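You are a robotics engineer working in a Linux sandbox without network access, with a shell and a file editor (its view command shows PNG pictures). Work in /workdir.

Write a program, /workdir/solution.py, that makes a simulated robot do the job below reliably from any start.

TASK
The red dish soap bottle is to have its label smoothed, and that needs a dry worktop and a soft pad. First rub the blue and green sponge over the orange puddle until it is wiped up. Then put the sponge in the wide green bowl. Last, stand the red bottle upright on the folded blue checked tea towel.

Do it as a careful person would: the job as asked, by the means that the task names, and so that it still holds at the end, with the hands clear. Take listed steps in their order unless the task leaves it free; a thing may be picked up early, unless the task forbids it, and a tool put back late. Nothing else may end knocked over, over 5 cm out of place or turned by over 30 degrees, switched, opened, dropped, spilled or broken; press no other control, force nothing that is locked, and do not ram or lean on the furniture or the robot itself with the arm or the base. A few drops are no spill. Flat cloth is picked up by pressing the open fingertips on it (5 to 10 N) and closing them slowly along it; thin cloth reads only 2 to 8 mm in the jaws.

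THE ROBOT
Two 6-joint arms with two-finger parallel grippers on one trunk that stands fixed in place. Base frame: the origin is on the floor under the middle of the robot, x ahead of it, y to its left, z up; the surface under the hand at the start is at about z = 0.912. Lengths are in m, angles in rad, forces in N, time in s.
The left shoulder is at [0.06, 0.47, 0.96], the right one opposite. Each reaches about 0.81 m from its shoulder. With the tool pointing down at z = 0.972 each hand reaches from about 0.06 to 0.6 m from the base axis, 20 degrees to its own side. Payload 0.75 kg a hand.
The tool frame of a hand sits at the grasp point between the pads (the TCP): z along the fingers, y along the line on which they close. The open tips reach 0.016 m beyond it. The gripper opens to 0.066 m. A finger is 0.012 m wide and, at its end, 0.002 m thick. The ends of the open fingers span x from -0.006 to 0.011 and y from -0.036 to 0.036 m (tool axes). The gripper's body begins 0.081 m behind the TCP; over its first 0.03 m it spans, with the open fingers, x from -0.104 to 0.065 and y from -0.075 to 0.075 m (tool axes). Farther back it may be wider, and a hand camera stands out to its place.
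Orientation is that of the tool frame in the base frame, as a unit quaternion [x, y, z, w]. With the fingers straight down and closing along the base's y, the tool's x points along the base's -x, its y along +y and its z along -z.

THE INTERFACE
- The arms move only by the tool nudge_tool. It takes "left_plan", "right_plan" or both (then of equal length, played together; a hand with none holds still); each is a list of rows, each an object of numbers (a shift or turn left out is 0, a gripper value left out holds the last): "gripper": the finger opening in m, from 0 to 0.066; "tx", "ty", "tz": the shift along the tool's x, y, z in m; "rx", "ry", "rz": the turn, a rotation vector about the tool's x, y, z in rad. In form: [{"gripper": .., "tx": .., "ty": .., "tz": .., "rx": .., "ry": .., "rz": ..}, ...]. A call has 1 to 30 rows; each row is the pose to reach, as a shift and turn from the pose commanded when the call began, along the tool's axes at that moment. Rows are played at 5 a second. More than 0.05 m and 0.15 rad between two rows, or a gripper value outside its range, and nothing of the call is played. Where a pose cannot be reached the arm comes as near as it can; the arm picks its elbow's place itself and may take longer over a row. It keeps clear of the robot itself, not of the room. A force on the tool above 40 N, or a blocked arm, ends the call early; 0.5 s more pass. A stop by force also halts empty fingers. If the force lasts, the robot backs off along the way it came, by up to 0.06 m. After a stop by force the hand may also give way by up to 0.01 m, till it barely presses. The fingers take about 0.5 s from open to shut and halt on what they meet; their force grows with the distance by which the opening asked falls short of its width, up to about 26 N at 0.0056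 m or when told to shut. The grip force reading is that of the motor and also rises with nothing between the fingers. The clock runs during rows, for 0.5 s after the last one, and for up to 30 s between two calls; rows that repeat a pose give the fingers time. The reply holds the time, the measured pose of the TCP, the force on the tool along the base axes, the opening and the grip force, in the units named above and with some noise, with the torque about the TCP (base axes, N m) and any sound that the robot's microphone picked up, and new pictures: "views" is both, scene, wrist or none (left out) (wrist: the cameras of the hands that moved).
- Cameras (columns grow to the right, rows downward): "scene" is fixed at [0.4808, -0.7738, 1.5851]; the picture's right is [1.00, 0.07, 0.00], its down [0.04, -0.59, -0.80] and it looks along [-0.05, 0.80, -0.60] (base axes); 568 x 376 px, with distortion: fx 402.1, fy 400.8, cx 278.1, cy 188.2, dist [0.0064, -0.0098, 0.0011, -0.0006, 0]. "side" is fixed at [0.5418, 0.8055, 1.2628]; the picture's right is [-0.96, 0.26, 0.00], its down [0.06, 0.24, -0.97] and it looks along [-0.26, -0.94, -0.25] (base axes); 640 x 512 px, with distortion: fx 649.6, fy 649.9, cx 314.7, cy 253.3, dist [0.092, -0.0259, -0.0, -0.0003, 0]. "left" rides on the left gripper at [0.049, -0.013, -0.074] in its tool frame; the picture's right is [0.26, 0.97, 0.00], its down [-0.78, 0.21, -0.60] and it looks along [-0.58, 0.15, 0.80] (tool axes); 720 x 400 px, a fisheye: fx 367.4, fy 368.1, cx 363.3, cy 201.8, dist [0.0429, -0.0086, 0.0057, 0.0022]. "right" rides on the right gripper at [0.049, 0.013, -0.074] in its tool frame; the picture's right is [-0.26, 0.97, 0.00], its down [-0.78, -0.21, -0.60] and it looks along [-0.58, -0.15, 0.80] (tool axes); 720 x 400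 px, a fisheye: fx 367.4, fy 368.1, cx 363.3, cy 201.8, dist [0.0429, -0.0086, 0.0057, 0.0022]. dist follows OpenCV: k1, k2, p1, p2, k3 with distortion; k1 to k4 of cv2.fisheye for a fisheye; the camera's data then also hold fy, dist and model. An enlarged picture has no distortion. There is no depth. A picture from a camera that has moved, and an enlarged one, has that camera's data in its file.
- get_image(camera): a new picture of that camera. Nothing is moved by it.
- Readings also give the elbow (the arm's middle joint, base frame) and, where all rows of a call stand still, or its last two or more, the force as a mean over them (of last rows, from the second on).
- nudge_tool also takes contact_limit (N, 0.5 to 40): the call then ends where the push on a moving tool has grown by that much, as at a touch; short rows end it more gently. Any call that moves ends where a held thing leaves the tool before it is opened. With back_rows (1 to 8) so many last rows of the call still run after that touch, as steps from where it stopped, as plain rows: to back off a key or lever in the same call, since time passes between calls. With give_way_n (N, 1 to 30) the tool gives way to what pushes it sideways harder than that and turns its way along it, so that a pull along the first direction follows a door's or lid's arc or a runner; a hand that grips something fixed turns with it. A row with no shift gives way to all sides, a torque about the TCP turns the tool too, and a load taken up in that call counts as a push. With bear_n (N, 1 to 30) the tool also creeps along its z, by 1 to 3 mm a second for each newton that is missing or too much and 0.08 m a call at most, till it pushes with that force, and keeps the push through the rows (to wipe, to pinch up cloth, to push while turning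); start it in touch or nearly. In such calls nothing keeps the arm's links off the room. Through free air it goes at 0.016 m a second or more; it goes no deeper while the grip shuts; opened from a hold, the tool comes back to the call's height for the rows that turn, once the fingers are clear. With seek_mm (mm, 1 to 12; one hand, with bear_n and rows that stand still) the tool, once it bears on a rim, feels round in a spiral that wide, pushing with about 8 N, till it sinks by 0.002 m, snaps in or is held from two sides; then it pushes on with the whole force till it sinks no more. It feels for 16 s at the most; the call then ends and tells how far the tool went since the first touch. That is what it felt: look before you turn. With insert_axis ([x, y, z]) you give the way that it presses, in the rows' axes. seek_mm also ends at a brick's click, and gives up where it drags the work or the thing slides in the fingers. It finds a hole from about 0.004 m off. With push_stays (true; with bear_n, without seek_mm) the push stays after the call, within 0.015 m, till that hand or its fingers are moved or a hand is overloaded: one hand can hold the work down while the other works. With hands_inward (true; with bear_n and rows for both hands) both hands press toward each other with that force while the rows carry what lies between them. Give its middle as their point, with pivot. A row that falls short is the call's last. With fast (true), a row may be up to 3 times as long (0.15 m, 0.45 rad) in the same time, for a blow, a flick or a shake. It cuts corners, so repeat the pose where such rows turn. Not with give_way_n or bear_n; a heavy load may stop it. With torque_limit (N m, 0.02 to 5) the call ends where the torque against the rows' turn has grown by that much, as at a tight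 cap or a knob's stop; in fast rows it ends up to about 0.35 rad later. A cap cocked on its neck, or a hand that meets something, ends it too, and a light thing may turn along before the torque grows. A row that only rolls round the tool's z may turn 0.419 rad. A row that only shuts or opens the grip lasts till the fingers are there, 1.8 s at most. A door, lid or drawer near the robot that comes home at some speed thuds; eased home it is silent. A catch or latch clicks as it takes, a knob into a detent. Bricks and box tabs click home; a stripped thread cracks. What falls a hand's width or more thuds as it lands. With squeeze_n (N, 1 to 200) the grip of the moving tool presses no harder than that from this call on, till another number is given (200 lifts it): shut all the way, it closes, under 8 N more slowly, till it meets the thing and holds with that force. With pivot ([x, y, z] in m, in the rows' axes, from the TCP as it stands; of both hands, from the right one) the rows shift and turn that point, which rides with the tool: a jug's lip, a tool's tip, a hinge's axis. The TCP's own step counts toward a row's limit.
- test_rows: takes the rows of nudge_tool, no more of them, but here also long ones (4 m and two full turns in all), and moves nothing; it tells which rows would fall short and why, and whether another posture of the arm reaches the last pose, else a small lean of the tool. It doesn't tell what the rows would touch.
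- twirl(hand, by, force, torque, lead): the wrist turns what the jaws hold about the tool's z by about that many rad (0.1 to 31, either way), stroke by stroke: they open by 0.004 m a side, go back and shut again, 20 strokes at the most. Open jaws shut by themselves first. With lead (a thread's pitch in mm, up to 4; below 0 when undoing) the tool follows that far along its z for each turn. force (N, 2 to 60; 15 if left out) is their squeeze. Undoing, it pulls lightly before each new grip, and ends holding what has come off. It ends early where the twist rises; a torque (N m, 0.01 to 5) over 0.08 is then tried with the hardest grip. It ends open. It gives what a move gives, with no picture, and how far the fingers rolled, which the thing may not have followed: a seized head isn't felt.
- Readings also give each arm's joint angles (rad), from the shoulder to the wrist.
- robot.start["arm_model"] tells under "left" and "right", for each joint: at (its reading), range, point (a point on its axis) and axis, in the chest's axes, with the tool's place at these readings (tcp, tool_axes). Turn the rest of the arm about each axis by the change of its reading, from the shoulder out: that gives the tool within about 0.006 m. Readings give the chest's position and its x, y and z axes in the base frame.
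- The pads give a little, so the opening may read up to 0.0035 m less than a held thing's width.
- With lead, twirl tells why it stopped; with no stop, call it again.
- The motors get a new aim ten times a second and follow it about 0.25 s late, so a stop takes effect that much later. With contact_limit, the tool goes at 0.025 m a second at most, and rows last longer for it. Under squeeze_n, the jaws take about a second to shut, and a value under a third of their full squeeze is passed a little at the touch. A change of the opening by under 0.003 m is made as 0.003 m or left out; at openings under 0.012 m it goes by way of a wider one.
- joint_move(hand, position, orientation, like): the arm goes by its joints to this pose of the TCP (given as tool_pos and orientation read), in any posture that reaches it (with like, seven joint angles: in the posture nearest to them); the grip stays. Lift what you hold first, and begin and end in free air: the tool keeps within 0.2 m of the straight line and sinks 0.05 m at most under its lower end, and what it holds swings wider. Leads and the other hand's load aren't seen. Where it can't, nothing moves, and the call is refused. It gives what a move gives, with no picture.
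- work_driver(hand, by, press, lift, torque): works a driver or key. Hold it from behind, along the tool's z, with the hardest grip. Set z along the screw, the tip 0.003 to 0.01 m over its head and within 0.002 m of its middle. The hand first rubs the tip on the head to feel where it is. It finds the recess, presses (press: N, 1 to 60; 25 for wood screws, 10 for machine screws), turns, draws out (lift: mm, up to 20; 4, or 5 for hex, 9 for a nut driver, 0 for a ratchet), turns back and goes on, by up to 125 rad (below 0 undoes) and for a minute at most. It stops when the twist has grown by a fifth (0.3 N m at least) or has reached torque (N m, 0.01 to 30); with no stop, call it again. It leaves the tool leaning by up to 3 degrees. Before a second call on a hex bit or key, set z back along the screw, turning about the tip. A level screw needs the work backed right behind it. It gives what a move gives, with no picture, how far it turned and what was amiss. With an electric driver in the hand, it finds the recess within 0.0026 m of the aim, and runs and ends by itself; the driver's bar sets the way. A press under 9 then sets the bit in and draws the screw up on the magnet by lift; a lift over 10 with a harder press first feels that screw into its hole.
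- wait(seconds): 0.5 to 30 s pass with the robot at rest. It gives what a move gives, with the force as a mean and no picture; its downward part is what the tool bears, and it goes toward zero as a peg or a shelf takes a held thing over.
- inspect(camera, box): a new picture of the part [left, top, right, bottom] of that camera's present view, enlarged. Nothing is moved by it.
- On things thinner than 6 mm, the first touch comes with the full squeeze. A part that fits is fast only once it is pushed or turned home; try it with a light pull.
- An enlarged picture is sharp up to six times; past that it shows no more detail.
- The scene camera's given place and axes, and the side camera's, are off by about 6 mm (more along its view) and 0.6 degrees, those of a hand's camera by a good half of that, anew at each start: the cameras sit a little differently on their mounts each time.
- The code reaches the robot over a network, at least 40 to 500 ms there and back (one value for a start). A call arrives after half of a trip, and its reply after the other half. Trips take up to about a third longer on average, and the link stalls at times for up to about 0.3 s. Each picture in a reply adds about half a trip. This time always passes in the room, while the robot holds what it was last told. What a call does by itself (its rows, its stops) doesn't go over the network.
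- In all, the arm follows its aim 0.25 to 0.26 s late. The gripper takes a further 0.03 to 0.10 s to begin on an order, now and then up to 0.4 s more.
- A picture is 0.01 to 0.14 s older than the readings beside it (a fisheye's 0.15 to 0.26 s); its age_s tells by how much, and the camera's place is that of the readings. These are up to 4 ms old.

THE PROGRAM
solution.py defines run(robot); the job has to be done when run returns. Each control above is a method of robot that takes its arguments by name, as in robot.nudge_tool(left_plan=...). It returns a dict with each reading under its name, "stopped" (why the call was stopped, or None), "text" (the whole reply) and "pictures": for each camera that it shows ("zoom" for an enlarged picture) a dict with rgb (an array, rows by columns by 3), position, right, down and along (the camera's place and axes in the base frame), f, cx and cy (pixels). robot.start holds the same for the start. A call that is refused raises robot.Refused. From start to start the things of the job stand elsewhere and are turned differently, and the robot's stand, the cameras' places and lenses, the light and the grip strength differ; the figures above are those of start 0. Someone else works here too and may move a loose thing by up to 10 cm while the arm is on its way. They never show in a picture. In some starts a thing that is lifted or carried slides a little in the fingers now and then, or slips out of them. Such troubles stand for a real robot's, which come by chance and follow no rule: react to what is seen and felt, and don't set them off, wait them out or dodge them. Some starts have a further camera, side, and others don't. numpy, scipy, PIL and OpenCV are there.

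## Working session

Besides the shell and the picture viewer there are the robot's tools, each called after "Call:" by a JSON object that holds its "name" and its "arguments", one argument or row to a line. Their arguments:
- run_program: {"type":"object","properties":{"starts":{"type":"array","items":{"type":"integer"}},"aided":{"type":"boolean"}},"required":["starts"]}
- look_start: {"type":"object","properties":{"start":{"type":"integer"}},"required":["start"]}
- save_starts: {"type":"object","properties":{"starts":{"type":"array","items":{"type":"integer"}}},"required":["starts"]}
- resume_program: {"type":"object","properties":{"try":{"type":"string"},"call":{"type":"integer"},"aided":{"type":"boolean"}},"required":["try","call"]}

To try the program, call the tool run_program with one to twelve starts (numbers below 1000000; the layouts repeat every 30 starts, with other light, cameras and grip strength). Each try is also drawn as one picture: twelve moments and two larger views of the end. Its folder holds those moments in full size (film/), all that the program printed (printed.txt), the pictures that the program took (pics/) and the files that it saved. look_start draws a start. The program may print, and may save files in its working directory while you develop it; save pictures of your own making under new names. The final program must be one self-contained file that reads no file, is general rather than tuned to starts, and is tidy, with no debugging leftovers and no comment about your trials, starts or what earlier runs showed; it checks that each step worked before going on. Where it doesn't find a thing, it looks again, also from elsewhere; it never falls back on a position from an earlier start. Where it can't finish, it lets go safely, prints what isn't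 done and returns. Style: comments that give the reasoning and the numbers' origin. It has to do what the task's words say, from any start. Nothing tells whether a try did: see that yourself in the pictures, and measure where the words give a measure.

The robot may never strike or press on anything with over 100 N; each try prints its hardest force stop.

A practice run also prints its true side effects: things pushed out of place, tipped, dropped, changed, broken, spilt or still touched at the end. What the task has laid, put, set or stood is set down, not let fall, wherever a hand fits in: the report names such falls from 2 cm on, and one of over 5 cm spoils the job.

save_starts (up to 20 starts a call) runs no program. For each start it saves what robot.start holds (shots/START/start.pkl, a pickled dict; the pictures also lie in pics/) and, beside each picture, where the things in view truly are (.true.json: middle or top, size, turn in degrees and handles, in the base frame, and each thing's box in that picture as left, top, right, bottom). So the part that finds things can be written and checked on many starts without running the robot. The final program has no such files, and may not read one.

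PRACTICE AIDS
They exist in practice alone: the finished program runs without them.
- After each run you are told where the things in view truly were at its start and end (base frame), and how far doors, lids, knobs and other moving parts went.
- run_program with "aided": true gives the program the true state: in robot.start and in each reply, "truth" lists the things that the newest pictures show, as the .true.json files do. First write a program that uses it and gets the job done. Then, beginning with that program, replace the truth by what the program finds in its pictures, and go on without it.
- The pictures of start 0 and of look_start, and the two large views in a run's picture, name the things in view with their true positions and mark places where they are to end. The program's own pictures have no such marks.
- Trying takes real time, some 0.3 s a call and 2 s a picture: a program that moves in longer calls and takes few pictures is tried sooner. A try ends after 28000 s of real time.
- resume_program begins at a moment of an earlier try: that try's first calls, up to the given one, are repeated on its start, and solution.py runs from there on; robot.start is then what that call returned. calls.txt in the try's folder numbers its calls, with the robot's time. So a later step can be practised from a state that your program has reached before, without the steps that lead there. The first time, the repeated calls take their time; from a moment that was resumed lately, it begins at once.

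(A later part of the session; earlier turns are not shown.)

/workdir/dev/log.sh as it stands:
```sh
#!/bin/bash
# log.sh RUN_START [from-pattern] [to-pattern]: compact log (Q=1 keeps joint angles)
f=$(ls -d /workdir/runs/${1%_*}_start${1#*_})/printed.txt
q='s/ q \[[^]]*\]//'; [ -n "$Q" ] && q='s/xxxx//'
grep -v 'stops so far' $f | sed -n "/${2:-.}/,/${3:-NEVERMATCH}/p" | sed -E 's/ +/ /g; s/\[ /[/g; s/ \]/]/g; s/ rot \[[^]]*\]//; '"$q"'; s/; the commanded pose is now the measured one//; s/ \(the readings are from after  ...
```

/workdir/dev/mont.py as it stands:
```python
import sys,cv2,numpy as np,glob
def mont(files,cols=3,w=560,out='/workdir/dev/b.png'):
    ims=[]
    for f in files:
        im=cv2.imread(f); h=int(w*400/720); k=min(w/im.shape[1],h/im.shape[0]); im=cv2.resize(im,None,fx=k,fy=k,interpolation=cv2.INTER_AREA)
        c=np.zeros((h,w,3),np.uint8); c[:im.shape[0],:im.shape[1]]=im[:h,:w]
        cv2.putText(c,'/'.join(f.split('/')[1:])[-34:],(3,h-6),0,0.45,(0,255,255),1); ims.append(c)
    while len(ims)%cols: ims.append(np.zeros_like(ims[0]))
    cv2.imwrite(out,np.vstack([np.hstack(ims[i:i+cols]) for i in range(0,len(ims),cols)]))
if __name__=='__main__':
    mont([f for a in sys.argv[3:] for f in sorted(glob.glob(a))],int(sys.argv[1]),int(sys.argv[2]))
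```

Call:
{"name": "run_program", "arguments": {
  "starts": [3,6,10,23],
  "aided": true
}}

```text
start 3: the program ran to its end; ended at 100 s after 68 calls; force stops 0; side effects: block sponge was laid on the spill, not wiped over it; picture: runs/014_start3/film.png
truly, at the start (base frame, m): block sponge middle [0.467, -0.315, 0.928]; pasta bowl middle [0.65, -0.25, 0.934], turned -90.0 degrees; dish soap squeeze bottle middle [0.63, -0.084, 1.024], turned -2.0 degrees; tea towel middle [0.518, 0.2, 0.915], its own corners [[0.393, 0.042, 0.913], [0.398, 0.043, 0.915], [0.397, 0.05, 0.916], [0.397, 0.055, 0.918]], 26% lying open; dishwasher program dial middle [0.335, -0.445, 0.795], turned to 0.0 degrees (shut 0.0, open 240.0)
truly, at the end (base frame, m): block sponge middle [0.467, -0.315, 0.928]; pasta bowl middle [0.65, -0.25, 0.934], turned -90.0 degrees; dish soap squeeze bottle middle [0.519, 0.188, 1.027], turned 28.0 degrees; tea towel middle [0.518, 0.2, 0.915], its own corners [[0.393, 0.042, 0.913], [0.398, 0.043, 0.915], [0.397, 0.05, 0.916], [0.397, 0.055, 0.918]], 26% lying open; dishwasher program dial middle [0.335, -0.445, 0.795], turned to 0.0 degrees (shut 0.0, open 240.0); tumbler middle [0.49, -0.59, 0.958], turned -90.0 degrees
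truly, parts that move: dishwasher program dial turns from 0 (shut) to 240 (open) degrees: 0 at the start, 0 to 0 on the way, 0 at the end; top left unit drawer slides from 0 (shut) to 600 (open) mm: 0 at the start, 0 to 0 on the way, 0 at the end
p [0.4769 0.1268 1.1205] err [-0.1  0.  -2.3] rot [0.3 0.2 0. ] F [8.7, -6.0, -0.1] w 0.0661 g 0.1 q [ 0.69  0.07  2.02  0.   -0.6  -0.03]  
cap [0.4854 0.1269 0.9209] yaw 23.8 lean [-0.6 -3. ] fit 0.71
   back 0.0 miss [-2.6  0.5  0.1]
  [76.9 l] p [0.4776 0.1262 1.1236] err [ 0.5 -1.   0.5] rot [-0.1  0.1  0.1] F [-0.6, 0.5, -9.2] w 0.0661 g 0.2 q [ 0.69  0.07  2.02  0.   -0.6  -0.03]  
cap [0.4854 0.1285 0.921 ] yaw 19.3 lean [-0.1 -2.9] fit 0.75
   back 0.0 miss [ 0.4  0.4 -0.7]
  [79.5 l] p [0.4776 0.1263 1.1252] err [0.  0.1 1.6] rot [-0.2 -0.1 -0. ] F [-0.2, 2.9, -1.6] w 0.0266 g 32.3 q [ 0.69  0.07  2.01  0.   -0.6  -0.02]  
plan left [0.4776 0.1263] -> [0.522 0.196] 1.08 r 0.541 -> 0.537
  [80.7 l] p [0.4776 0.1264 1.1255] err [0.  0.1 0.3] rot [0. 0. 0.] F [7.5, -3.8, -0.2] w 0.0266 g 32.8 q [ 0.69  0.07  2.01  0.   -0.6  -0.02]  
  [82.6 l] p [0.4759 0.1272 1.1562] err [-1.7  0.9  3. ] rot [-0.  -0.3  0.1] F [2.1, -0.1, -16.9] w 0.0266 g 32.7 q [ 0.69  0.02  1.96  0.   -0.5  -0.03]  
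  [84.5 l] p [0.5015 0.1598 1.1534] err [ 0.3 -0.6  0.2] rot [-0.2  0.2 -0.4] F [-2.7, 1.6, -1.6] w 0.0266 g 32.6 q [ 0.61  0.02  1.97 -0.02 -0.5   0.  ]  
  [86.2 l] p [0.5209 0.1958 1.149 ] err [-1.1 -0.2 -4.2] rot [ 0.1  0.3 -0.2] F [17.1, -10.1, -5.3] w 0.0266 g 32.8 q [ 0.54  0.02  1.99  0.   -0.52 -0.02]  
towel by scene [0.522 0.196 0.912] yaw 84.0 lean [0. 0.] fit 0.63
  [88.3 l] p [0.5213 0.1964 1.1416] err [0.4 0.6 3.4] rot [-0.2 -0.   0.2] F [0.6, -1.6, 2.9] w 0.0266 g 32.9 q [ 0.54  0.03  2.    0.01 -0.55 -0.03]  
  [91.1 l] p [0.519  0.1981 1.1284] err [ -2.3   1.7 -13.2] rot [-0.7 -1.2 -0.1] F [0.5, -2.7, 3.2] w 0.0266 g 33.1 q [ 0.54  0.05  2.04  0.   -0.64 -0.02]  {'bear_n': 5}
  [93.0 l] p [0.5195 0.1994 1.1289] err [0.5 1.3 0.5] rot [-0.1 -0.   0.4] F [-0.6, 1.5, 1.6] w 0.0661 g 0.0 q [ 0.54  0.05  2.04  0.02 -0.64 -0.03]  
  [94.2 l] p [0.4651 0.2319 1.1207] err [  5.9  -2.6 -14.3] rot [1.  1.8 0.2] F [12.2, -5.9, -1.3] w 0.0661 g 0.1 q [ 0.54 -0.14  2.27  0.02 -0.64 -0.04]  {'swing': 1}
  [96.4 l] p [0.4661 0.2304 1.1005] err [  1.   -1.5 -20.2] rot [ 1.2  2.  -0.1] F [-0.9, -0.1, -9.0] w 0.0661 g 0.1 q [ 0.53 -0.14  1.86  0.01  0.5  -0.01]  {'swing': 1}
  [99.3 l] p [0.2302 0.2217 1.1647] err [ 0.3 -1.   2.7] rot [-0.  -1.  -0.3] F [-5.5, 9.2, -12.9] w 0.0661 g 0.1 q [ 0.98 -0.24  1.49 -0.02  1.74  0.  ]  
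bottle by scene [0.5183 0.1895 0.912 ] yaw 33.1 lean [0. 0.] fit 0.82
towel by scene [0.522 0.196 0.912] yaw 84.0 lean [0. 0.] fit 0.62
DONE

start 6: the program ran to its end; ended at 166 s after 115 calls; force stops 0; side effects: block sponge was laid on the spill, not wiped over it; picture: runs/014_start6/film.png
truly, at the start (base frame, m): block sponge middle [0.488, -0.197, 0.928]; pasta bowl middle [0.65, -0.2, 0.934], turned -90.0 degrees; dish soap squeeze bottle middle [0.638, 0.029, 1.024], turned 169.0 degrees; tea towel middle [0.518, 0.25, 0.915], its own corners [[0.393, 0.092, 0.913], [0.398, 0.093, 0.915], [0.397, 0.1, 0.916], [0.397, 0.105, 0.918]], 26% lying open; dishwasher program dial middle [0.335, -0.395, 0.795], turned to 0.0 degrees (shut 0.0, open 240.0)
truly, at the end (base frame, m): block sponge middle [0.488, -0.197, 0.928]; pasta bowl middle [0.65, -0.2, 0.934], turned -90.0 degrees; dish soap squeeze bottle middle [0.531, 0.257, 1.027], turned -176.0 degrees; tea towel middle [0.518, 0.25, 0.915], its own corners [[0.393, 0.092, 0.913], [0.398, 0.093, 0.915], [0.397, 0.1, 0.916], [0.397, 0.105, 0.918]], 26% lying open; dishwasher program dial middle [0.335, -0.395, 0.795], turned to 0.0 degrees (shut 0.0, open 240.0); tumbler middle [0.49, -0.54, 0.958], turned -90.0 degrees
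truly, parts that move: dishwasher program dial turns from 0 (shut) to 240 (open) degrees: 0 at the start, 0 to 0 on the way, 0 at the end; top left unit drawer slides from 0 (shut) to 600 (open) mm: 0 at the start, 0 to 0 on the way, 0 at the end
0.15  2.24  0.   -0.56 -0.02]  
cap [0.5398 0.2765 0.9208] yaw 9.7 lean [-0.1 -2.2] fit 0.82
   back 0.04 miss [-0.8 -0.5 -1.2]
  [143.9 l] p [0.5327 0.2755 1.1239] err [-2.2 -0.4  0.7] rot [ 0.1  0.1 -0.3] F [-11.5, 3.5, 0.3] w 0.0659 g 0.1 q [ 0.39 -0.02  2.12 -0.01 -0.6  -0.  ]  
cap [0.5413 0.2779 0.9196] yaw 12.7 lean [ 0.  -2.8] fit 0.65
   back 0.0 miss [2.1 1.6 0.9]
  [145.5 l] p [0.5352 0.2778 1.12  ] err [ 0.9  1.2 -1.9] rot [-0.1  0.2  0.1] F [1.5, -0.4, 4.8] w 0.0659 g 0.0 q [ 0.38 -0.01  2.12 -0.01 -0.62 -0.01]  
cap [0.5422 0.2752 0.9197] yaw 7.5 lean [-0.7 -3.1] fit 0.66
   back 0.0 miss [-1.9 -1.6 -0.6]
  [147.8 l] p [0.5356 0.2784 1.1193] err [ 0.4  0.6 -0.7] rot [ 0.1 -0.1  0.3] F [3.0, 0.3, 4.7] w 0.0266 g 26.8 q [ 0.38 -0.01  2.13  0.   -0.62 -0.02]  
plan left [0.5356 0.2784] -> [0.526 0.252] 1.03 r 0.513 -> 0.514
  [148.9 l] p [0.5353 0.2784 1.1198] err [-0.3  0.   0.5] rot [ 0.1  0.1 -0.1] F [5.8, -2.1, -9.1] w 0.0266 g 26.7 q [ 0.38 -0.01  2.13  0.   -0.62 -0.02]  
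  [150.8 l] p [0.5343 0.2788 1.1505] err [-1.3  0.4  3.2] rot [-0.1 -0.3  0.1] F [2.6, -1.2, -17.3] w 0.0266 g 27.4 q [ 0.39 -0.06  2.08  0.01 -0.53 -0.03]  
  [152.5 l] p [0.5258 0.2503 1.1459] err [-0.2 -1.7 -1.4] rot [-0.2  0.2 -0.2] F [-12.2, 6.5, -6.2] w 0.0266 g 26.8 q [ 0.44 -0.04  2.07  0.   -0.53 -0.02]  
towel by scene [0.526 0.252 0.912] yaw 84.0 lean [0. 0.] fit 0.62
  [154.5 l] p [0.5254 0.2501 1.1311] err [-0.4 -0.2 -1.2] rot [ 0.4  0.3 -0. ] F [1.3, 1.4, 3.5] w 0.0266 g 26.6 q [ 0.44 -0.02  2.1   0.01 -0.57 -0.03]  
  [157.2 l] p [0.5232 0.2517 1.1203] err [ -2.2   1.6 -10.8] rot [-0.8 -1.5  0.1] F [2.0, 1.0, 3.2] w 0.0266 g 26.9 q [ 0.44 -0.    2.13  0.01 -0.66 -0.03]  {'bear_n': 5}
  [159.0 l] p [0.5231 0.2515 1.1213] err [-0.1 -0.2  1. ] rot [ 0.  -0.3 -0.1] F [-2.5, 1.7, 1.5] w 0.0659 g 0.0 q [ 0.44 -0.    2.13  0.01 -0.66 -0.03]  
  [160.2 l] p [0.4651 0.2783 1.1164] err [  5.1  -2.7 -11.7] rot [0.6 1.4 0. ] F [10.1, -7.1, -3.0] w 0.0659 g 0.1 q [ 0.44 -0.2   2.35  0.01 -0.66 -0.04]  {'swing': 1}
  [162.4 l] p [0.467  0.2773 1.0976] err [  1.9  -1.  -18.8] rot [1.3 2.2 0.2] F [1.0, -1.4, -7.0] w 0.0659 g 0.0 q [ 0.44 -0.21  1.94 -0.01  0.5   0.01]  {'swing': 1}
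  [165.2 l] p [0.2415 0.2329 1.1637] err [-2.1  0.2  1.7] rot [-0.2 -0.9 -0.3] F [-3.5, 6.3, -9.8] w 0.0659 g 0.1 q [ 0.93 -0.26  1.5  -0.01  1.74  0.  ]  
bottle by scene [0.5349 0.2738 0.912 ] yaw 3.9 lean [0. 0.] fit 0.75
towel by scene [0.526 0.252 0.912] yaw 84.0 lean [0. 0.] fit 0.59
DONE

start 10: the program ran to its end; ended at 157 s after 94 calls; force stops 0; side effects: block sponge was laid on the spill, not wiped over it; picture: runs/014_start10/film.png
truly, at the start (base frame, m): block sponge middle [0.377, -0.235, 0.928]; pasta bowl middle [0.65, -0.2, 0.934], turned -90.0 degrees; dish soap squeeze bottle middle [0.601, 0.043, 1.024], turned -174.0 degrees; tea towel middle [0.518, 0.25, 0.915], its own corners [[0.393, 0.092, 0.913], [0.398, 0.093, 0.915], [0.397, 0.1, 0.916], [0.397, 0.105, 0.918]], 26% lying open; dishwasher power button middle [0.344, -0.335, 0.789], slid to -0.0 (shut 0.0, open 0.002)
truly, at the end (base frame, m): block sponge middle [0.377, -0.235, 0.928]; pasta bowl middle [0.65, -0.2, 0.934], turned -90.0 degrees; dish soap squeeze bottle middle [0.511, 0.242, 1.027], turned -156.0 degrees; tea towel middle [0.518, 0.25, 0.915], its own corners [[0.393, 0.092, 0.913], [0.398, 0.093, 0.915], [0.397, 0.1, 0.916], [0.397, 0.105, 0.918]], 26% lying open; dishwasher power button middle [0.344, -0.335, 0.789], slid to -0.0 (shut 0.0, open 0.002); dishwasher program dial middle [0.335, -0.395, 0.795], turned to 0.0 degrees (shut 0.0, open 240.0); tumbler middle [0.49, -0.54, 0.958], turned -90.0 degrees
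truly, parts that move: dishwasher power button slides from 0 (shut) to 2 (open) mm: -0 at the start, -0 to -0 on the way, -0 at the end; dishwasher program dial turns from 0 (shut) to 240 (open) degrees: 0 at the start, 0 to 0 on the way, 0 at the end; top left unit drawer slides from 0 (shut) to 600 (open) mm: 0 at the start, 0 to 0 on the way, 0 at the end
err [0.1 1.4 1.3] rot [-0.2 -0.1 -0. ] F [-11.3, 5.8, -2.3] w 0.0661 g 0.1 q [ 0.62 -0.1   2.22 -0.01 -0.57  0.05]  
cap [0.4743 0.1553 0.9099] yaw 194.4 lean [-1.9  2.1] fit 0.79
   back 0.04 miss [-0.2 -2.1  1. ]
  [130.3 l] p [0.4841 0.1585 1.1116] err [-0.1 -1.8 -0.6] rot [ 0.4 -0.1 -0.3] F [-9.5, 5.5, 0.8] w 0.0661 g 0.0 q [ 0.63  0.02  2.07 -0.   -0.55  0.04]  
cap [0.4766 0.154  0.9105] yaw 197.6 lean [-2.3  1.4] fit 0.73
   back 0.0 miss [-1.3  1.2 -1.1]
  [133.3 l] p [0.4846 0.1584 1.112 ] err [ 0.5 -0.1  0.4] rot [-0.1  0.   0.1] F [-7.3, 5.5, 0.3] w 0.0266 g 33.4 q [ 0.63  0.03  2.07 -0.   -0.55  0.04]  
plan left [0.4846 0.1584] -> [0.522 0.244] 1.09 r 0.527 -> 0.514
  [134.6 l] p [0.4844 0.158  1.1119] err [-0.2 -0.4 -0.1] rot [ 0.1 -0.  -0.1] F [4.9, -4.9, -8.7] w 0.0266 g 33.6 q [ 0.63  0.03  2.07 -0.   -0.55  0.04]  
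  [136.9 l] p [0.4761 0.1658 1.1388] err [-0.6  1.6 -1.2] rot [-0.   0.2  0.4] F [3.9, -1.2, -16.3] w 0.0266 g 33.4 q [ 0.64 -0.05  2.06  0.02 -0.46  0.02]  
  [139.0 l] p [0.5003 0.2021 1.1416] err [-0.9 -1.   1.6] rot [-0.1 -0.2 -0.2] F [4.0, -4.2, -14.7] w 0.0266 g 32.9 q [ 0.55 -0.05  2.06 -0.   -0.46  0.04]  
  [141.1 l] p [0.5222 0.2448 1.1374] err [ 0.2  0.8 -2.6] rot [0.1 0.5 0.1] F [13.5, -8.8, -9.4] w 0.0266 g 33.0 q [ 0.45 -0.06  2.07  0.   -0.45  0.04]  
towel by scene [0.526 0.252 0.912] yaw 84.0 lean [0. 0.] fit 0.61
  [143.7 l] p [0.5228 0.2451 1.1242] err [ 0.6  0.3 -0.8] rot [ 0.3  0.3 -0. ] F [-0.7, -1.3, 3.5] w 0.0266 g 33.0 q [ 0.45 -0.03  2.09 -0.01 -0.5   0.05]  
  [146.5 l] p [0.5206 0.2468 1.1128] err [ -2.2   1.7 -11.4] rot [-0.9 -1.2 -0.1] F [1.0, 1.1, 4.1] w 0.0263 g 33.3 q [ 0.45 -0.01  2.13 -0.01 -0.59  0.05]  {'bear_n': 5}
  [148.7 l] p [0.5206 0.2467 1.1147] err [ 0.  -0.1  1.9] rot [-0.4 -0.6 -0.1] F [-2.0, 0.2, 2.3] w 0.0661 g 0.0 q [ 0.45 -0.01  2.13 -0.01 -0.6   0.06]  
  [150.0 l] p [0.4637 0.2751 1.1126] err [  5.3  -2.1 -12.3] rot [0.6 1.5 0. ] F [13.3, -4.5, -3.1] w 0.0661 g 0.1 q [ 0.45 -0.22  2.34 -0.02 -0.58  0.06]  {'swing': 1}
  [152.3 l] p [0.4637 0.2753 1.0981] err [  0.    0.2 -14.5] rot [ 0.8  1.3 -0.2] F [-2.7, 2.3, -7.2] w 0.0661 g 0.0 q [ 0.45 -0.22  1.96  0.    0.47 -0.01]  {'swing': 1}
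  [155.4 l] p [0.2444 0.2294 1.1629] err [ 2.  -2.4  0.9] rot [0.2 0.1 0.2] F [-5.1, 8.1, -11.2] w 0.0661 g 0.1 q [ 0.92 -0.23  1.48 -0.    1.75  0.  ]  
bottle by scene [0.514  0.2546 0.912 ] yaw 14.0 lean [0. 0.] fit 0.75
towel by scene [0.526 0.252 0.912] yaw 84.0 lean [0. 0.] fit 0.58
DONE

start 23: the program ran to its end; ended at 94 s after 69 calls; force stops 0; side effects: block sponge was laid on the spill, not wiped over it; picture: runs/014_start23/film.png
truly, at the start (base frame, m): block sponge middle [0.287, -0.251, 0.928]; pasta bowl middle [0.55, -0.25, 0.934], turned -90.0 degrees; dish soap squeeze bottle middle [0.49, -0.045, 1.024], turned -127.0 degrees; tea towel middle [0.418, 0.2, 0.915], its own corners [[0.293, 0.042, 0.913], [0.298, 0.043, 0.915], [0.297, 0.05, 0.916], [0.297, 0.055, 0.918]], 26% lying open; dishwasher power button middle [0.244, -0.385, 0.789], slid to -0.0 (shut 0.0, open 0.002); top left unit drawer middle [0.506, 0.12, 0.776], slid to 0.0 (shut 0.0, open 0.6); dishwasher program dial middle [0.235, -0.445, 0.795], turned to 0.0 degrees (shut 0.0, open 240.0)
truly, at the end (base frame, m): block sponge middle [0.287, -0.251, 0.928]; pasta bowl middle [0.55, -0.25, 0.934], turned -90.0 degrees; dish soap squeeze bottle middle [0.422, 0.203, 1.027], turned -109.0 degrees; tea towel middle [0.418, 0.2, 0.915], its own corners [[0.293, 0.042, 0.913], [0.298, 0.043, 0.915], [0.297, 0.05, 0.916], [0.297, 0.055, 0.918]], 26% lying open; dishwasher power button middle [0.244, -0.385, 0.789], slid to -0.0 (shut 0.0, open 0.002); dishwasher program dial middle [0.235, -0.445, 0.795], turned to 0.0 degrees (shut 0.0, open 240.0); tumbler middle [0.39, -0.59, 0.958], turned -90.0 degrees
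truly, parts that move: dishwasher power button slides from 0 (shut) to 2 (open) mm: -0 at the start, -0 to -0 on the way, -0 at the end; top left unit drawer slides from 0 (shut) to 600 (open) mm: 0 at the start, 0 to 0 on the way, 0 at the end; dishwasher program dial turns from 0 (shut) to 240 (open) degrees: 0 at the start, 0 to 0 on the way, 0 at the end
 p [0.4516 0.1185 1.117 ] err [-0.2 -0.4 -2.2] rot [ 0.   0.2 -0. ] F [8.4, -5.6, -1.6] w 0.0659 g 0.1 q [ 0.73  0.03  2.07  0.   -0.58 -0.01]  
cap [0.4525 0.1195 0.9168] yaw 70.5 lean [-0.4 -0.8] fit 0.75
   back 0.0 miss [-2.3  0.5 -0. ]
  [71.2 l] p [0.4521 0.1177 1.1194] err [ 0.3 -1.2  0.1] rot [0.2 0.2 0.1] F [0.8, 0.8, -10.2] w 0.0659 g 0.1 q [ 0.73  0.02  2.06  0.   -0.56 -0.01]  
cap [0.4533 0.1193 0.9167] yaw 73.6 lean [-0.5 -1.1] fit 0.76
   back 0.0 miss [ 0.2  0.7 -1.1]
  [73.5 l] p [0.4519 0.1176 1.1209] err [-0.2 -0.1  1.5] rot [-0.2 -0.2  0.2] F [1.9, -0.2, 0.6] w 0.0265 g 30.8 q [ 0.74  0.02  2.06  0.02 -0.56 -0.02]  
plan left [0.4519 0.1176] -> [0.422 0.196] 1.08 r 0.527 -> 0.454
  [74.7 l] p [0.4503 0.1163 1.1215] err [-1.6 -1.3  0.6] rot [ 0.3 -0.  -0.6] F [3.2, -3.9, -1.3] w 0.0265 g 31.3 q [ 0.74  0.02  2.06 -0.   -0.56 -0.  ]  
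  [76.5 l] p [0.4436 0.1268 1.1524] err [-1.   2.6  3.5] rot [-0.6 -0.3  0.1] F [1.0, -1.4, -17.1] w 0.0265 g 30.9 q [ 0.74 -0.06  2.05  0.03 -0.48 -0.03]  
  [78.2 l] p [0.4351 0.163  1.1465] err [ 0.6  2.2 -2.4] rot [0.1 0.1 0.2] F [10.9, -11.9, -4.4] w 0.0265 g 30.8 q [ 0.69 -0.15  2.16  0.02 -0.49 -0.03]  
  [79.9 l] p [0.4225 0.198  1.1537] err [0.5 2.  4.8] rot [-0.4 -0.2  0.1] F [14.5, -10.0, -7.1] w 0.0265 g 30.7 q [ 0.65 -0.26  2.25  0.02 -0.48 -0.02]  
towel by scene [0.422 0.196 0.912] yaw 84.0 lean [0. 0.] fit 0.67
  [82.0 l] p [0.4233 0.197  1.131 ] err [ 0.8 -1.  -2.9] rot [0.3 0.5 0.1] F [1.5, 1.1, 3.8] w 0.0265 g 30.4 q [ 0.65 -0.22  2.29  0.04 -0.54 -0.04]  
  [84.7 l] p [0.4216 0.1977 1.1215] err [-1.7  0.7 -9.5] rot [-0.8 -1.3  0. ] F [0.1, -0.7, 5.5] w 0.0265 g 30.8 q [ 0.65 -0.2   2.33  0.04 -0.62 -0.04]  {'bear_n': 5}
  [87.5 l] p [0.4214 0.1977 1.1211] err [-0.2  0.  -0.4] rot [ 0.  -0.1  0.1] F [1.7, -1.9, 1.0] w 0.0659 g 0.0 q [ 0.65 -0.2   2.33  0.03 -0.62 -0.04]  
  [88.6 l] p [0.3694 0.2369 1.1229] err [ 3.9 -1.8 -7.5] rot [0.4 0.9 0.1] F [10.3, -7.3, -1.2] w 0.0659 g 0.1 q [ 0.66 -0.45  2.52  0.05 -0.55 -0.05]  {'swing': 1}
  [90.7 l] p [0.3673 0.237  1.1164] err [-2.1  0.1 -6.5] rot [ 0.4  0.5 -0.1] F [-8.3, 6.6, -7.5] w 0.0659 g 0.1 q [ 0.65 -0.44  2.09 -0.    0.55  0.  ]  {'swing': 1}
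  [93.6 l] p [0.1999 0.2015 1.1597] err [ 1.7 -2.3 -2.3] rot [ 0.6 -0.3 -0.3] F [-4.3, 9.6, -12.6] w 0.0659 g 0.1 q [ 1.1  -0.23  1.49 -0.01  1.74 -0.  ]  
bottle by scene [0.4248 0.2141 0.912 ] yaw 70.3 lean [0. 0.] fit 0.89
towel by scene [0.422 0.196 0.912] yaw 84.0 lean [0. 0.] fit 0.65
DONE
```

```bash
cd /workdir && Q=1 W=170 dev/log.sh 014_6 "standing the" | sed -n 1,95p
```

```text
===== standing the bottle
bottle by scene [0.6441 0.0372 0.912] yaw -8.5 fit 0.76
towel by scene [0.526 0.276 0.912] yaw 84.0 fit 0.76
bowl by scene [0.658 -0.1949 0.912] fit 1.00
plan left [0.6441 0.0372] -> [0.594 -0.02] 3.45 r 0.727 -> 0.725
 [19.5 l] p [0.5243 0.1231 1.1142] err [-1.7 -1.6 -0.3] F [-12.2, 8.4, -4.2] w 0.0659 g 0.0 q [0.64 0.2 1.42 0.01 0.58 -0.] 
cap [0.6384 0.0269 0.9176] yaw -8.9 lean [0.6 -0.9] fit 0.97
 [22.1 l] p [0.5365 0.1037 1.1155] err [1.7 1.2 -4.5] F [1.6, -1.7, 6.2] w 0.0659 g 0.2 q [0.66 0.24 1.77 0. -0.46 -0.02] {'swing': 1}
 [23.9 l] p [0.5676 0.0755 1.1094] err [1.1 -2.5 -10.6] F [-13.1, 10.9, -1.6] w 0.0659 g 0.1 q [0.66 0.38 1.58 -0.01 -0.42 -0.01] 
cap [0.6351 0.0191 0.9179] yaw -13.2 lean [-0.1 -1.8] fit 0.86
 back 0.09 miss [-11.3 -5.7 -3.7]
 [26.1 l] p [0.5994 0.0424 1.1188] err [-0.3 -0.1 -1.5] F [-14.7, 12.3, -2.5] w 0.0659 g 0.0 q [0.67 0.52 1.33 0. -0.34 -0.02] 
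cap [0.6377 0.0178 0.9167] yaw -12.1 lean [-0.7 -2.4] fit 0.80
 back 0.04 miss [-0.2 1.2 -0.]
 [28.1 l] p [0.6319 0.0188 1.1192] err [0.4 0.3 0.2] F [-18.5, 14.6, -2.7] w 0.0659 g 0.1 q [0.67 0.67 1.07 -0.02 -0.25 0.] 
cap [0.639 0.0197 0.9155] yaw -14.9 lean [-0.4 -2.8] fit 0.68
 back 0.0 miss [1.4 0.2 -0.9]
 [30.6 l] p [0.6323 0.0186 1.119] err [0.4 -0.2 -0.2] F [-12.9, 8.0, -0.7] w 0.0266 g 26.9 q [0.66 0.68 1.07 -0.03 -0.25 0.01] 
plan left [0.6323 0.0186] -> [0.534 -0.08] 3.61 r 0.729 -> 0.726
 [31.8 l] p [0.6325 0.0182 1.119] err [0.2 -0.4 0.] F [-8.2, 4.7, -8.1] w 0.0266 g 26.5 q [0.67 0.68 1.07 -0.03 -0.24 0.01] 
 [33.9 l] p [0.6357 0.0173 1.1442] err [0.3 1.1 -2.8] F [-12.8, 10.1, -11.8] w 0.0266 g 26.5 q [0.66 0.68 0.98 -0.08 -0.15 0.06] 
 [36.1 l] p [0.5895 -0.0362 1.1441] err [0.5 0.3 -2.9] F [4.2, -4.9, -5.6] w 0.0266 g 27.0 q [0.76 0.68 0.98 -0.03 -0.16 0.01] 
 [38.4 l] p [0.537 -0.087 1.1487] err [-1.4 -2. 1.7] F [6.5, -6.1, -6.5] w 0.0266 g 26.9 q [0.86 0.68 0.96 -0.06 -0.14 0.04] 
towel by scene [0.53 0.276 0.912] yaw 84.0 fit 0.36
towel by side [0.526 0.256 0.912] yaw 84.0 fit 0.87
 [41.1 l] p [0.5353 -0.0871 1.1306] err [-1.7 -0.1 -1.4] F [2.2, -1.8, 2.5] w 0.0266 g 27.1 q [0.86 0.68 1.01 -0.08 -0.19 0.06] 
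 [43.8 l] p [0.5335 -0.0849 1.1189] err [-1.8 2.2 -11.7] F [4.6, -4.6, 3.4] w 0.0266 g 26.9 q [0.86 0.68 1.07 -0.06 -0.28 0.04] {'bear_n': 5}
 [45.7 l] p [0.5335 -0.0848 1.1192] err [0. 0.1 0.3] F [-1.3, 0.3, 1.5] w 0.0655 g 0.0 q [0.86 0.68 1.07 -0.06 -0.28 0.04] 
 [47.0 l] p [0.4938 -0.0375 1.0943] err [4.9 -6.2 -32.1] F [11.7, -15.3, -3.0] w 0.0655 g 0.1 q [0.86 0.48 1.48 -0.04 -0.44 0.01] {'swing': 1}
TEXT time: 47.0 | left_tool_pos: [0.4938, -0.0375, 1.0943] | left_orientation: [0.299, 0.622, -0.3, 0.659] | left_wrist_force: [11.7, -15.3, -3.0] | left_moment: [0.09, 0
 [49.2 l] p [0.4944 -0.0365 1.0842] err [0.6 1. -10.1] F [-15.4, 17.9, -7.7] w 0.0655 g 0.0 q [0.86 0.55 0.97 -0. 0.69 -0.] {'swing': 1}
 [52.9 l] p [0.2452 0.2302 1.1531] err [1.6 -2.5 -8.9] F [8.2, -9.2, 7.4] w 0.0655 g 0.0 q [0.91 -0.24 1.52 0. 1.72 -0.] 
bottle by scene [0.5494 -0.0709 0.912] yaw 22.7 fit 0.72
towel by scene [0.526 0.276 0.912] yaw 84.0 fit 0.76
bowl by scene [0.6584 -0.195 0.912] fit 1.00
plan right [0.5494 -0.0709] -> [0.534 0.04] 2.35 r 0.631 -> 0.696
 [56.9 r] p [0.4327 -0.1622 1.1108] err [-2.8 1.6 -3.7] F [-1.5, 0.3, 6.3] w 0.0659 g 0.0 q [0.69 -0.12 1.81 -0.01 0.5 0.01] 
cap [0.5378 -0.0758 0.9212] yaw -22.0 lean [0.6 2.2] fit 0.88
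 [59.5 r] p [0.4471 -0.1573 1.1213] err [0.2 0.4 -2.3] F [0.8, 0.6, 7.5] w 0.0659 g 0.0 q [0.68 -0.09 2.15 0.01 -0.49 0.03] {'swing': 1}
 [61.2 r] p [0.4794 -0.1316 1.1157] err [1.4 1. -7.9] F [-11.3, -7.2, -2.6] w 0.0659 g 0.1 q [0.68 0.05 2.01 -0.01 -0.49 0.04] 
cap [0.5366 -0.0752 0.921] yaw -15.4 lean [1.5 1.3] fit 0.74
 back 0.09 miss [-7.9 1.1 -6.7]
 [63.2 r] p [0.5117 -0.1033 1.1225] err [-0.6 0.6 -0.9] F [-11.0, -10.1, -2.7] w 0.0659 g 0.0 q [0.68 0.18 1.84 0. -0.48 0.03] 
cap [0.5425 -0.071 0.9199] yaw -20.1 lean [2.6 -0.5] fit 0.75
 back 0.04 miss [0.3 -0.4 -0.1]
 [65.3 r] p [0.5432 -0.0783 1.1219] err [0.3 0.2 -0.3] F [-10.9, -10.2, -1.8] w 0.0659 g 0.0 q [0.68 0.31 1.67 0.01 -0.48 0.02] 
cap [0.5445 -0.0697 0.9187] yaw -22.3 lean [3.1 -1.1] fit 0.70
 back 0.0 miss [1. -0.3 -0.8]
 [67.7 r] p [0.5434 -0.0776 1.1219] err [0.2 0.7 0.] F [-10.0, -6.5, 2.2] w 0.0266 g 26.9 q [0.68 0.31 1.67 -0. -0.48 0.03] 
plan right [0.5434 -0.0776] -> [0.534 0.04] 2.35 r 0.623 -> 0.696
 [68.9 r] p [0.5435 -0.0775 1.1222] err [0.1 0.1 0.3] F [3.0, 1.9, -7.3] w 0.0266 g 26.9 q [0.68 0.31 1.67 0. -0.48 0.03] 
 [70.8 r] p [0.5437 -0.0777 1.1451] err [0.3 -0.1 -4.8] F [2.6, 1.3, -16.0] w 0.0266 g 27.0 q [0.68 0.28 1.62 0.01 -0.39 0.02] 
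 [72.9 r] p [0.5403 -0.0205 1.1551] err [-1.3 -0.9 5.2] F [-14.8, -15.4, -8.8] w 0.0266 g 27.2 q [0.75 0.39 1.44 -0.01 -0.33 0.04] 
 [74.2 r] p [0.542 -0.0193 1.1493] err [0.4 0.3 -0.6] F [-9.0, -10.0, -4.1] w 0.0266 g 26.8 q [0.75 0.4 1.44 -0. -0.33 0.04] 
 [76.2 r] p [0.5344 0.0405 1.1494] err [0.4 0.5 -0.5] F [-16.5, -17.9, -9.5] w 0.0266 g 26.9 q [0.82 0.53 1.23 -0. -0.25 0.03] 
towel by scene [0.53 0.276 0.912] yaw 84.0 fit 0.24
towel by side [0.526 0.256 0.912] yaw 84.0 fit 0.88
 [78.9 r] p [0.5336 0.0412 1.1335] err [-0.8 0.7 -1.4] F [1.1, 1.7, 2.2] w 0.0266 g 26.7 q [0.82 0.54 1.25 0. -0.28 0.02] 
 [81.6 r] p [0.5312 0.0392 1.1223] err [-2.4 -2. -11.2] F [2.4, 1.8, 3.6] w 0.0266 g 27.1 q [0.82 0.55 1.3 0. -0.36 0.02] {'bear_n': 5}
 [83.5 r] p [0.5312 0.0391 1.1223] err [0. -0.1 0.] F [0.1, -1.0, 1.5] w 0.0655 g 0.0 q [0.82 0.55 1.3 0. -0.37 0.02] 
 [84.8 r] p [0.4888 -0.0053 1.1014] err [4.8 6.7 -28.5] F [12.2, 14.0, -2.0] w 0.0655 g 0.0 q [0.83 0.36 1.65 -0. -0.48 0.02] {'swing': 1}
 [86.9 r] p [0.4887 -0.006 1.0915] err [-0.1 -0.7 -9.9] F [-14.0, -14.9, -7.3] w 0.0655 g 0.0 q [0.83 0.39 1.19 -0. 0.61 0.] {'swing': 1}
 [90.4 r] p [0.2654 -0.2473 1.1572] err [2.4 1.8 -4.8] F [7.0, 10.0, 8.5] w 0.0655 g 0.0 q [0.82 -0.23 1.5 0. 1.74 -0.] 
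bottle by scene [0.5417 0.0482 0.912] yaw 167.0 fit 0.74
towel by scene [0.526 0.276 0.912] yaw 84.0 fit 0.60
bowl by scene [0.6581 -0.195 0.912] fit 1.00
plan left [0.5417 0.0482] -> [0.526 0.276] 1.24 r 0.640 -> 0.505
 [94.5 l] p [0.4314 0.1484 1.1123] err [0.3 3.3 -2.2] F [1.1, -0.8, 6.3] w 0.0655 g 0.2 q [0.71 -0.09 1.78 0.01 0.51 -0.02] 
cap [0.5363 0.0389 0.9166] yaw 167.6 lean [0.6 -0.9] fit 0.99
 [97.1 l] p [0.4417 0.1241 1.1157] err [2.2 1.6 -3.3] F [-0.5, -0.8, 6.6] w 0.0655 g 0.1 q [0.74 -0.01 2.11 0.01 -0.56 -0.03] {'swing': 1}
 [98.8 l] p [0.4675 0.091 1.1095] err [-1.5 -4.5 -9.5] F [-8.8, 6.2, 0.1] w 0.0655 g 0.1 q [0.75 0.12 1.96 -0.01 -0.52 -0.01] 
cap [0.5287 0.0317 0.9171] yaw 163.8 lean [-0. -0.8] fit 0.89
 back 0.09 miss [-10.3 -3.1 -3.5]
 [101.1 l] p [0.4994 0.0585 1.1178] err [0.5 1.4 -1.8] F [-10.7, 11.8, -1.9] w 0.0655 g 0.1 q [0.76 0.25 1.76 0.01 -0.49 -0.02] 
cap [0.5347 0.0295 0.9167] yaw 168.5 lean [-0.8 -2.2] fit 0.82
 back 0.04 miss [-1.1 -0.2 1.1]
 [103.1 l] p [0.5289 0.0315 1.1191] err [-0.3 1.2 0.1] F [-12.2, 10.8, -1.7] w 0.0655 g 0.1 q [0.75 0.37 1.58 -0.03 -0.45 0.01] 
cap [0.5358 0.03 0.9153] yaw 178.2 lean [-0.7 -2.5] fit 0.70
 back 0.0 miss [1.5 -0.6 0.6]
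 [105.4 l] p [0.5291 0.0311 1.1193] err [0.2 -0.4 0.2] F [-9.9, 7.7, 0.1] w 0.027 g 27.1 q [0.75 0.37 1.58 -0.02 -0.45 -0.01] 
plan left [0.5291 0.0311] -> [0.526 0.276] 1.31 r 0.642 -> 0.505
 [106.5 l] p [0.5297 0.0313 1.1195] err [0.6 0.2 0.2] F [2.3, -2.1, -6.5] w 0.027 g 26.8 q [0.75 0.37 1.58 -0.02 -0.44 0.] 
 [108.6 l] p [0.5227 0.0366 1.1394] err [0.8 -1.2 -7.9] F [13.3, -12.3, -8.1] w 0.027 g 27.2 q [0.75 0.32 1.58 -0.02 -0.39 -0.] 
 [110.1 l] p [0.5221 0.0387 1.15] err [0.2 0.9 2.7] F [2.8, -3.4, -12.0] w 0.027 g 26.5 q [0.75 0.31 1.58 -0.01 -0.38 -0.02] 
 [112.2 l] p [0.5334 0.1018 1.1454] err [-0.1 1.4 -1.9] F [16.6, -14.7, -5.6] w 0.027 g 27.4 q [0.66 0.21 1.73 -0.01 -0.44 -0.01] 
 [114.3 l] p [0.5391 0.1637 1.1489] err [1.3 2.2 1.6] F [17.3, -9.6, -7.7] w 0.027 g 27.0 q [0.56 0.11 1.86 -0.02 -0.48 0.] 
 [116.2 l] p [0.5324 0.2196 1.1488] err [-2.7 -0.7 1.5] F [16.4, -9.6, -4.5] w 0.027 g 26.8 q [0.48 0.01 1.99 -0.02 -0.5 -0.01] 
 [118.0 l] p [0.5273 0.2757 1.1484] err [1.3 -0.3 1.1] F [15.7, -7.4, -5.3] w 0.027 g 27.4 q [0.39 -0.08 2.09 -0.01 -0.52 -0.01] 
towel by scene [0.526 0.252 0.912] yaw 84.0 fit 0.66
 [120.2 l] p [0.5274 0.2761 1.133] err [0.1 0.4 0.7] F [0.0, -1.0, 2.8] w 0.027 g 27.1 q [0.39 -0.05 2.12 -0.02 -0.57 -0.01] 
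 [122.9 l] p [0.5255 0.2781 1.1242] err [-1.9 2. -8.8] F [1.8, -0.1, 4.6] w 0.027 g 26.5 q [0.39 -0.03 2.16 0. -0.66 -0.03] {'bear_n': 5}
 [124.8 l] p [0.5249 0.277 1.1238] err [-0.6 -1.1 -0.4] F [0.5, -1.0, 2.4] w 0.0659 g 0.1 q [0.39 -0.03 2.16 -0.01 -0.66 -0.01] 
 [125.9 l] p [0.4652 0.3013 1.1191] err [4.5 -2.8 -11.4] F [11.8, -6.7, -4.5] w 0.0659 g 0.0 q [0.39 -0.24 2.38 -0.02 -0.65 -0.01] {'swing': 1}
 [128.1 l] p [0.4675 0.301 1.1008] err [2.3 -0.3 -18.3] F [1.7, -2.3, -7.6] w 0.0659 g 0.1 q [0.39 -0.24 1.96 -0. 0.5 0.] {'swing': 1}
 [131.0 l] p [0.2437 0.2316 1.1648] err [0.1 -1.1 2.8] F [-4.4, 8.2, -11.7] w 0.0659 g 0.0 q [0.92 -0.24 1.49 -0.02 1.74 0.01] 
```

```bash
cd /workdir && grep -n "Setback\|^plan" runs/014_*/printed.txt | cut -c1-200; W=150 dev/log.sh 014_10 "standing the" | sed -n 1,60p
```

```text
runs/014_start10/printed.txt:15:plan left [0.6057 0.0473] -> [0.57  0.004] 3.34 r 0.690 -> 0.691
runs/014_start10/printed.txt:29:plan left [0.6152 0.0467] -> [ 0.57  -0.008] 3.36 r 0.698 -> 0.699
runs/014_start10/printed.txt:46:plan right [ 0.5637 -0.013 ] -> [0.534 0.04 ] 2.30 r 0.680 -> 0.696
runs/014_start10/printed.txt:60:plan right [ 0.5529 -0.0092] -> [0.534 0.04 ] 2.29 r 0.675 -> 0.696
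runs/014_start10/printed.txt:68:plan right [0.533  0.0406] -> [0.462 0.16 ] 2.88 r 0.696 -> 0.747
runs/014_start10/printed.txt:86:plan left [0.4737 0.1678] -> [0.522 0.244] 1.09 r 0.512 -> 0.514
runs/014_start10/printed.txt:100:plan left [0.4846 0.1584] -> [0.522 0.244] 1.09 r 0.527 -> 0.514
runs/014_start23/printed.txt:15:plan right [ 0.4898 -0.0568] -> [0.438 0.148] 2.29 r 0.596 -> 0.724
runs/014_start23/printed.txt:32:plan right [ 0.4902 -0.0413] -> [0.45  0.124] 2.27 r 0.607 -> 0.711
runs/014_start23/printed.txt:49:plan left [0.4527 0.1338] -> [0.422 0.196] 1.07 r 0.517 -> 0.454
runs/014_start23/printed.txt:72:plan left [0.4519 0.1176] -> [0.422 0.196] 1.08 r 0.527 -> 0.454
runs/014_start3/printed.txt:15:plan right [ 0.6271 -0.0802] -> [0.486 0.112] 2.34 r 0.688 -> 0.721
runs/014_start3/printed.txt:29:plan right [ 0.6417 -0.0964] -> [0.486 0.112] 2.36 r 0.691 -> 0.721
runs/014_start3/printed.txt:47:plan left [0.472  0.1244] -> [0.522 0.196] 1.09 r 0.538 -> 0.537
runs/014_start3/printed.txt:70:plan left [0.4776 0.1263] -> [0.522 0.196] 1.08 r 0.541 -> 0.537
runs/014_start6/printed.txt:15:plan left [0.6441 0.0372] -> [ 0.594 -0.02 ] 3.45 r 0.727 -> 0.725
runs/014_start6/printed.txt:29:plan left [0.6323 0.0186] -> [ 0.534 -0.08 ] 3.61 r 0.729 -> 0.726
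runs/014_start6/printed.txt:46:plan right [ 0.5494 -0.0709] -> [0.534 0.04 ] 2.35 r 0.631 -> 0.696
runs/014_start6/printed.txt:60:plan right [ 0.5434 -0.0776] -> [0.534 0.04 ] 2.35 r 0.623 -> 0.696
runs/014_start6/printed.txt:77:plan left [0.5417 0.0482] -> [0.526 0.276] 1.24 r 0.640 -> 0.505
runs/014_start6/printed.txt:91:plan left [0.5291 0.0311] -> [0.526 0.276] 1.31 r 0.642 -> 0.505
runs/014_start6/printed.txt:109:plan left [0.5429 0.3033] -> [0.526 0.252] 1.05 r 0.511 -> 0.514
runs/014_start6/printed.txt:126:plan left [0.5356 0.2784] -> [0.526 0.252] 1.03 r 0.513 -> 0.514
===== standing the bottle
bottle by scene [0.6057 0.0473 0.912] yaw 6.2 fit 0.76
towel by scene [0.526 0.272 0.912] yaw 84.0 fit 0.58
bowl by scene [0.6549 -0.1981 0.912] fit 1.00
plan left [0.6057 0.0473] -> [0.57 0.004] 3.34 r 0.690 -> 0.691
 [23.2 l] p [0.4912 0.1357 1.1191] err [1.7 -1.6 4.6] F [-3.2, 2.4, 1.4] w 0.0661 g 0.0 
cap [0.5968 0.043 0.9044] yaw 8.5 lean [-1.9 2.9] fit 0.98
 [26.4 l] p [0.5075 0.1264 1.1035] err [1.1 -0.6 -3.] F [1.5, -0.1, 6.9] w 0.0661 g 0.0 {'swing': 1}
 [28.2 l] p [0.5396 0.1021 1.0991] err [1.5 -0.5 -7.4] F [-10.4, 8.4, -1.3] w 0.0661 g 0.0 
cap [0.606 0.043 0.9052] yaw 3.5 lean [-1.8 1.9] fit 0.84
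 back 0.09 miss [-8.4 2. 3.3]
 [31.0 l] p [0.5828 0.0712 1.1057] err [-0.5 -0.7 -1.8] F [-14.4, 9.2, -1.7] w 0.0661 g 0.2 
cap [0.6035 0.0424 0.9069] yaw 4.0 lean [-1.9 2.4] fit 0.82
 back 0.04 miss [-3.4 -0.1 -0.3]
 [33.6 l] p [0.6152 0.0477 1.1088] err [0.9 0.5 -0.3] F [-16.2, 12.2, -1.8] w 0.0661 g 0.0 
cap [0.6064 0.0407 0.9079] yaw 4.2 lean [-2.3 1.4] fit 0.70
 back 0.0 miss [-1.3 -1.6 -0.8]
 [36.6 l] p [0.6152 0.0467 1.1091] err [0. -1. 0.3] F [-12.4, 6.6, 0.0] w 0.0266 g 32.5 
plan left [0.6152 0.0467] -> [0.57 -0.008] 3.36 r 0.698 -> 0.699
 [38.0 l] p [0.6157 0.0469 1.109] err [0.5 0.2 -0.1] F [-0.8, 1.0, -7.6] w 0.0266 g 32.8 
 [40.3 l] p [0.6198 0.043 1.1326] err [-0.4 0.1 -4.5] F [-9.6, 6.6, -11.7] w 0.0266 g 33.3 
 [42.2 l] p [0.5978 0.0157 1.1373] err [-0.1 0.8 0.2] F [-8.7, 7.1, -10.5] w 0.0266 g 32.9 
 [44.1 l] p [0.5734 -0.0117 1.1382] err [-0.3 -0.3 1.1] F [-3.7, 2.4, -7.1] w 0.0266 g 33.2 
towel by scene [0.53 0.272 0.912] yaw 84.0 fit 0.43
towel by side [0.522 0.244 0.912] yaw 84.0 fit 0.77
 [47.7 l] p [0.5733 -0.0114 1.1221] err [-0.1 0.3 0.] F [1.4, -1.7, 2.9] w 0.0266 g 33.6 
 [50.6 l] p [0.5707 -0.0104 1.1096] err [-2.6 1. -12.5] F [2.4, -2.6, 2.7] w 0.0266 g 32.7 {'bear_n': 5}
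 [52.6 l] p [0.5706 -0.0103 1.1112] err [-0.1 0.1 1.6] F [1.1, -0.4, 1.7] w 0.0661 g 0.1 
 [54.2 l] p [0.5265 0.0329 1.0917] err [6.4 -4.2 -30.] F [13.4, -12.4, -1.6] w 0.0661 g 0.1 {'swing': 1}
TEXT time: 54.2 | left_tool_pos: [0.5265, 0.0329, 1.0917] | left_orientation: [0.243, 0.665, -0.277, 0.65] | left_wrist_force: [13.4, -12.4, -1.6] | l
 [56.4 l] p [0.5256 0.0328 1.0815] err [-0.9 -0.1 -10.2] F [-15.1, 14.4, -6.6] w 0.0661 g 0.0 {'swing': 1}
 [60.1 l] p [0.2447 0.2293 1.1557] err [2.3 -2.5 -6.3] F [7.6, -8.8, 6.3] w 0.0661 g 0.1 
bottle by scene [0.5637 -0.013 0.912] yaw 3.4 fit 0.74
towel by scene [0.526 0.276 0.912] yaw 84.0 fit 0.71
bowl by scene [0.655 -0.1981 0.912] fit 1.00
plan right [0.5637 -0.013] -> [0.534 0.04] 2.30 r 0.680 -> 0.696
 [65.7 r] p [0.4553 -0.1123 1.1126] err [0.5 -0.5 -1.9] F [-8.3, -5.8, -2.2] w 0.0661 g 0.0 
cap [0.5555 -0.0117 0.9187] yaw -2.6 lean [1.1 0.8] fit 0.77
 [68.9 r] p [0.4658 -0.1016 1.1181] err [1.3 -0.4 -3.] F [0.9, 3.1, 7.1] w 0.0661 g 0.2 {'swing': 1}
 [70.8 r] p [0.4951 -0.0726 1.1098] err [1. 1.6 -11.3] F [-10.6, -11.5, -1.8] w 0.0661 g 0.0 
cap [0.5477 -0.0067 0.9192] yaw 3.4 lean [1.7 1.2] fit 0.67
 back 0.09 miss [-11.8 5.6 -4.2]
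 [73.6 r] p [0.5237 -0.0372 1.1216] err [-1.1 0.7 -0.] F [-13.8, -12.3, -1.7] w 0.0661 g 0.2 
cap [0.5498 -0.0049 0.9175] yaw -0.3 lean [2.2 0.4] fit 0.76
 back 0.04 miss [1.7 -0.8 -0.1]
 [76.2 r] p [0.5526 -0.0099 1.119] err [-0.9 0.6 -0.8] F [-13.4, -15.2, -2.0] w 0.0661 g 0.0 
cap [0.5575 -0.0017 0.9169] yaw -12.0 lean [3.2 -1.5] fit 0.68
 back 0.0 miss [-0. -1.8 0.7]
 [79.0 r] p [0.5529 -0.0092 1.1192] err [0.3 0.7 0.2] F [-12.9, -10.8, 0.8] w 0.0266 g 32.9 
plan right [0.5529 -0.0092] -> [0.534 0.04] 2.29 r 0.675 -> 0.696
 [80.4 r] p [0.5534 -0.0096 1.1192] err [0.5 -0.4 0.] F [1.9, -0.6, -7.7] w 0.0266 g 33.3 
 [82.7 r] p [0.5528 -0.0072 1.1381] err [-0.1 2. -9.1] F [0.2, 0.9, -16.7] w 0.0266 g 33.2 
 [84.4 r] p [0.5554 -0.0084 1.1482] err [0.5 -1.1 1.] F [2.1, 0.7, -15.2] w 0.0266 g 33.0 
 [86.5 r] p [0.5325 0.04 1.1534] err [-1.5 -0. 6.2] F [-17.0, -19.2, -10.5] w 0.0266 g 33.1 
 [87.9 r] p [0.533 0.0406 1.1464] err [-1. 0.6 -0.8] F [2.4, 1.9, 1.3] w 0.0266 g 32.8 
towel by scene [0.53 0.276 0.912] yaw 84.0 fit 0.39
towel by side [0.522 0.244 0.912] yaw 84.0 fit 0.77
plan right [0.533 0.0406] -> [0.462 0.16] 2.88 r 0.696 -> 0.747
 [91.0 r] p [0.533 0.0405 1.144] err [0. -0.1 -2.4] F [1.5, -0.4, -5.9] w 0.0266 g 33.1 
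 [92.5 r] p [0.5335 0.0406 1.1491] err [0.5 -0. 1.9] F [-8.3, -10.1, -10.6] w 0.0266 g 33.0 
```

```bash
cd /workdir && ls runs/014_start10/ && python3 dev/mont.py 3 620 runs/014_start10/dbg_0[2-9]_bottle.jpg runs/014_start10/dbg_1[0-3]_bottle.jpg
```

```text
calls.txt
dbg_01_puddle.jpg
dbg_02_bottle.jpg
dbg_03_bottle.jpg
dbg_04_bottle.jpg
dbg_05_bottle.jpg
dbg_06_bottle.jpg
dbg_07_bottle.jpg
dbg_08_bottle.jpg
dbg_09_bottle.jpg
dbg_10_bottle.jpg
dbg_11_bottle.jpg
dbg_12_bottle.jpg
dbg_13_bottle.jpg
film
film.png
pics
printed.txt
solution.py
```

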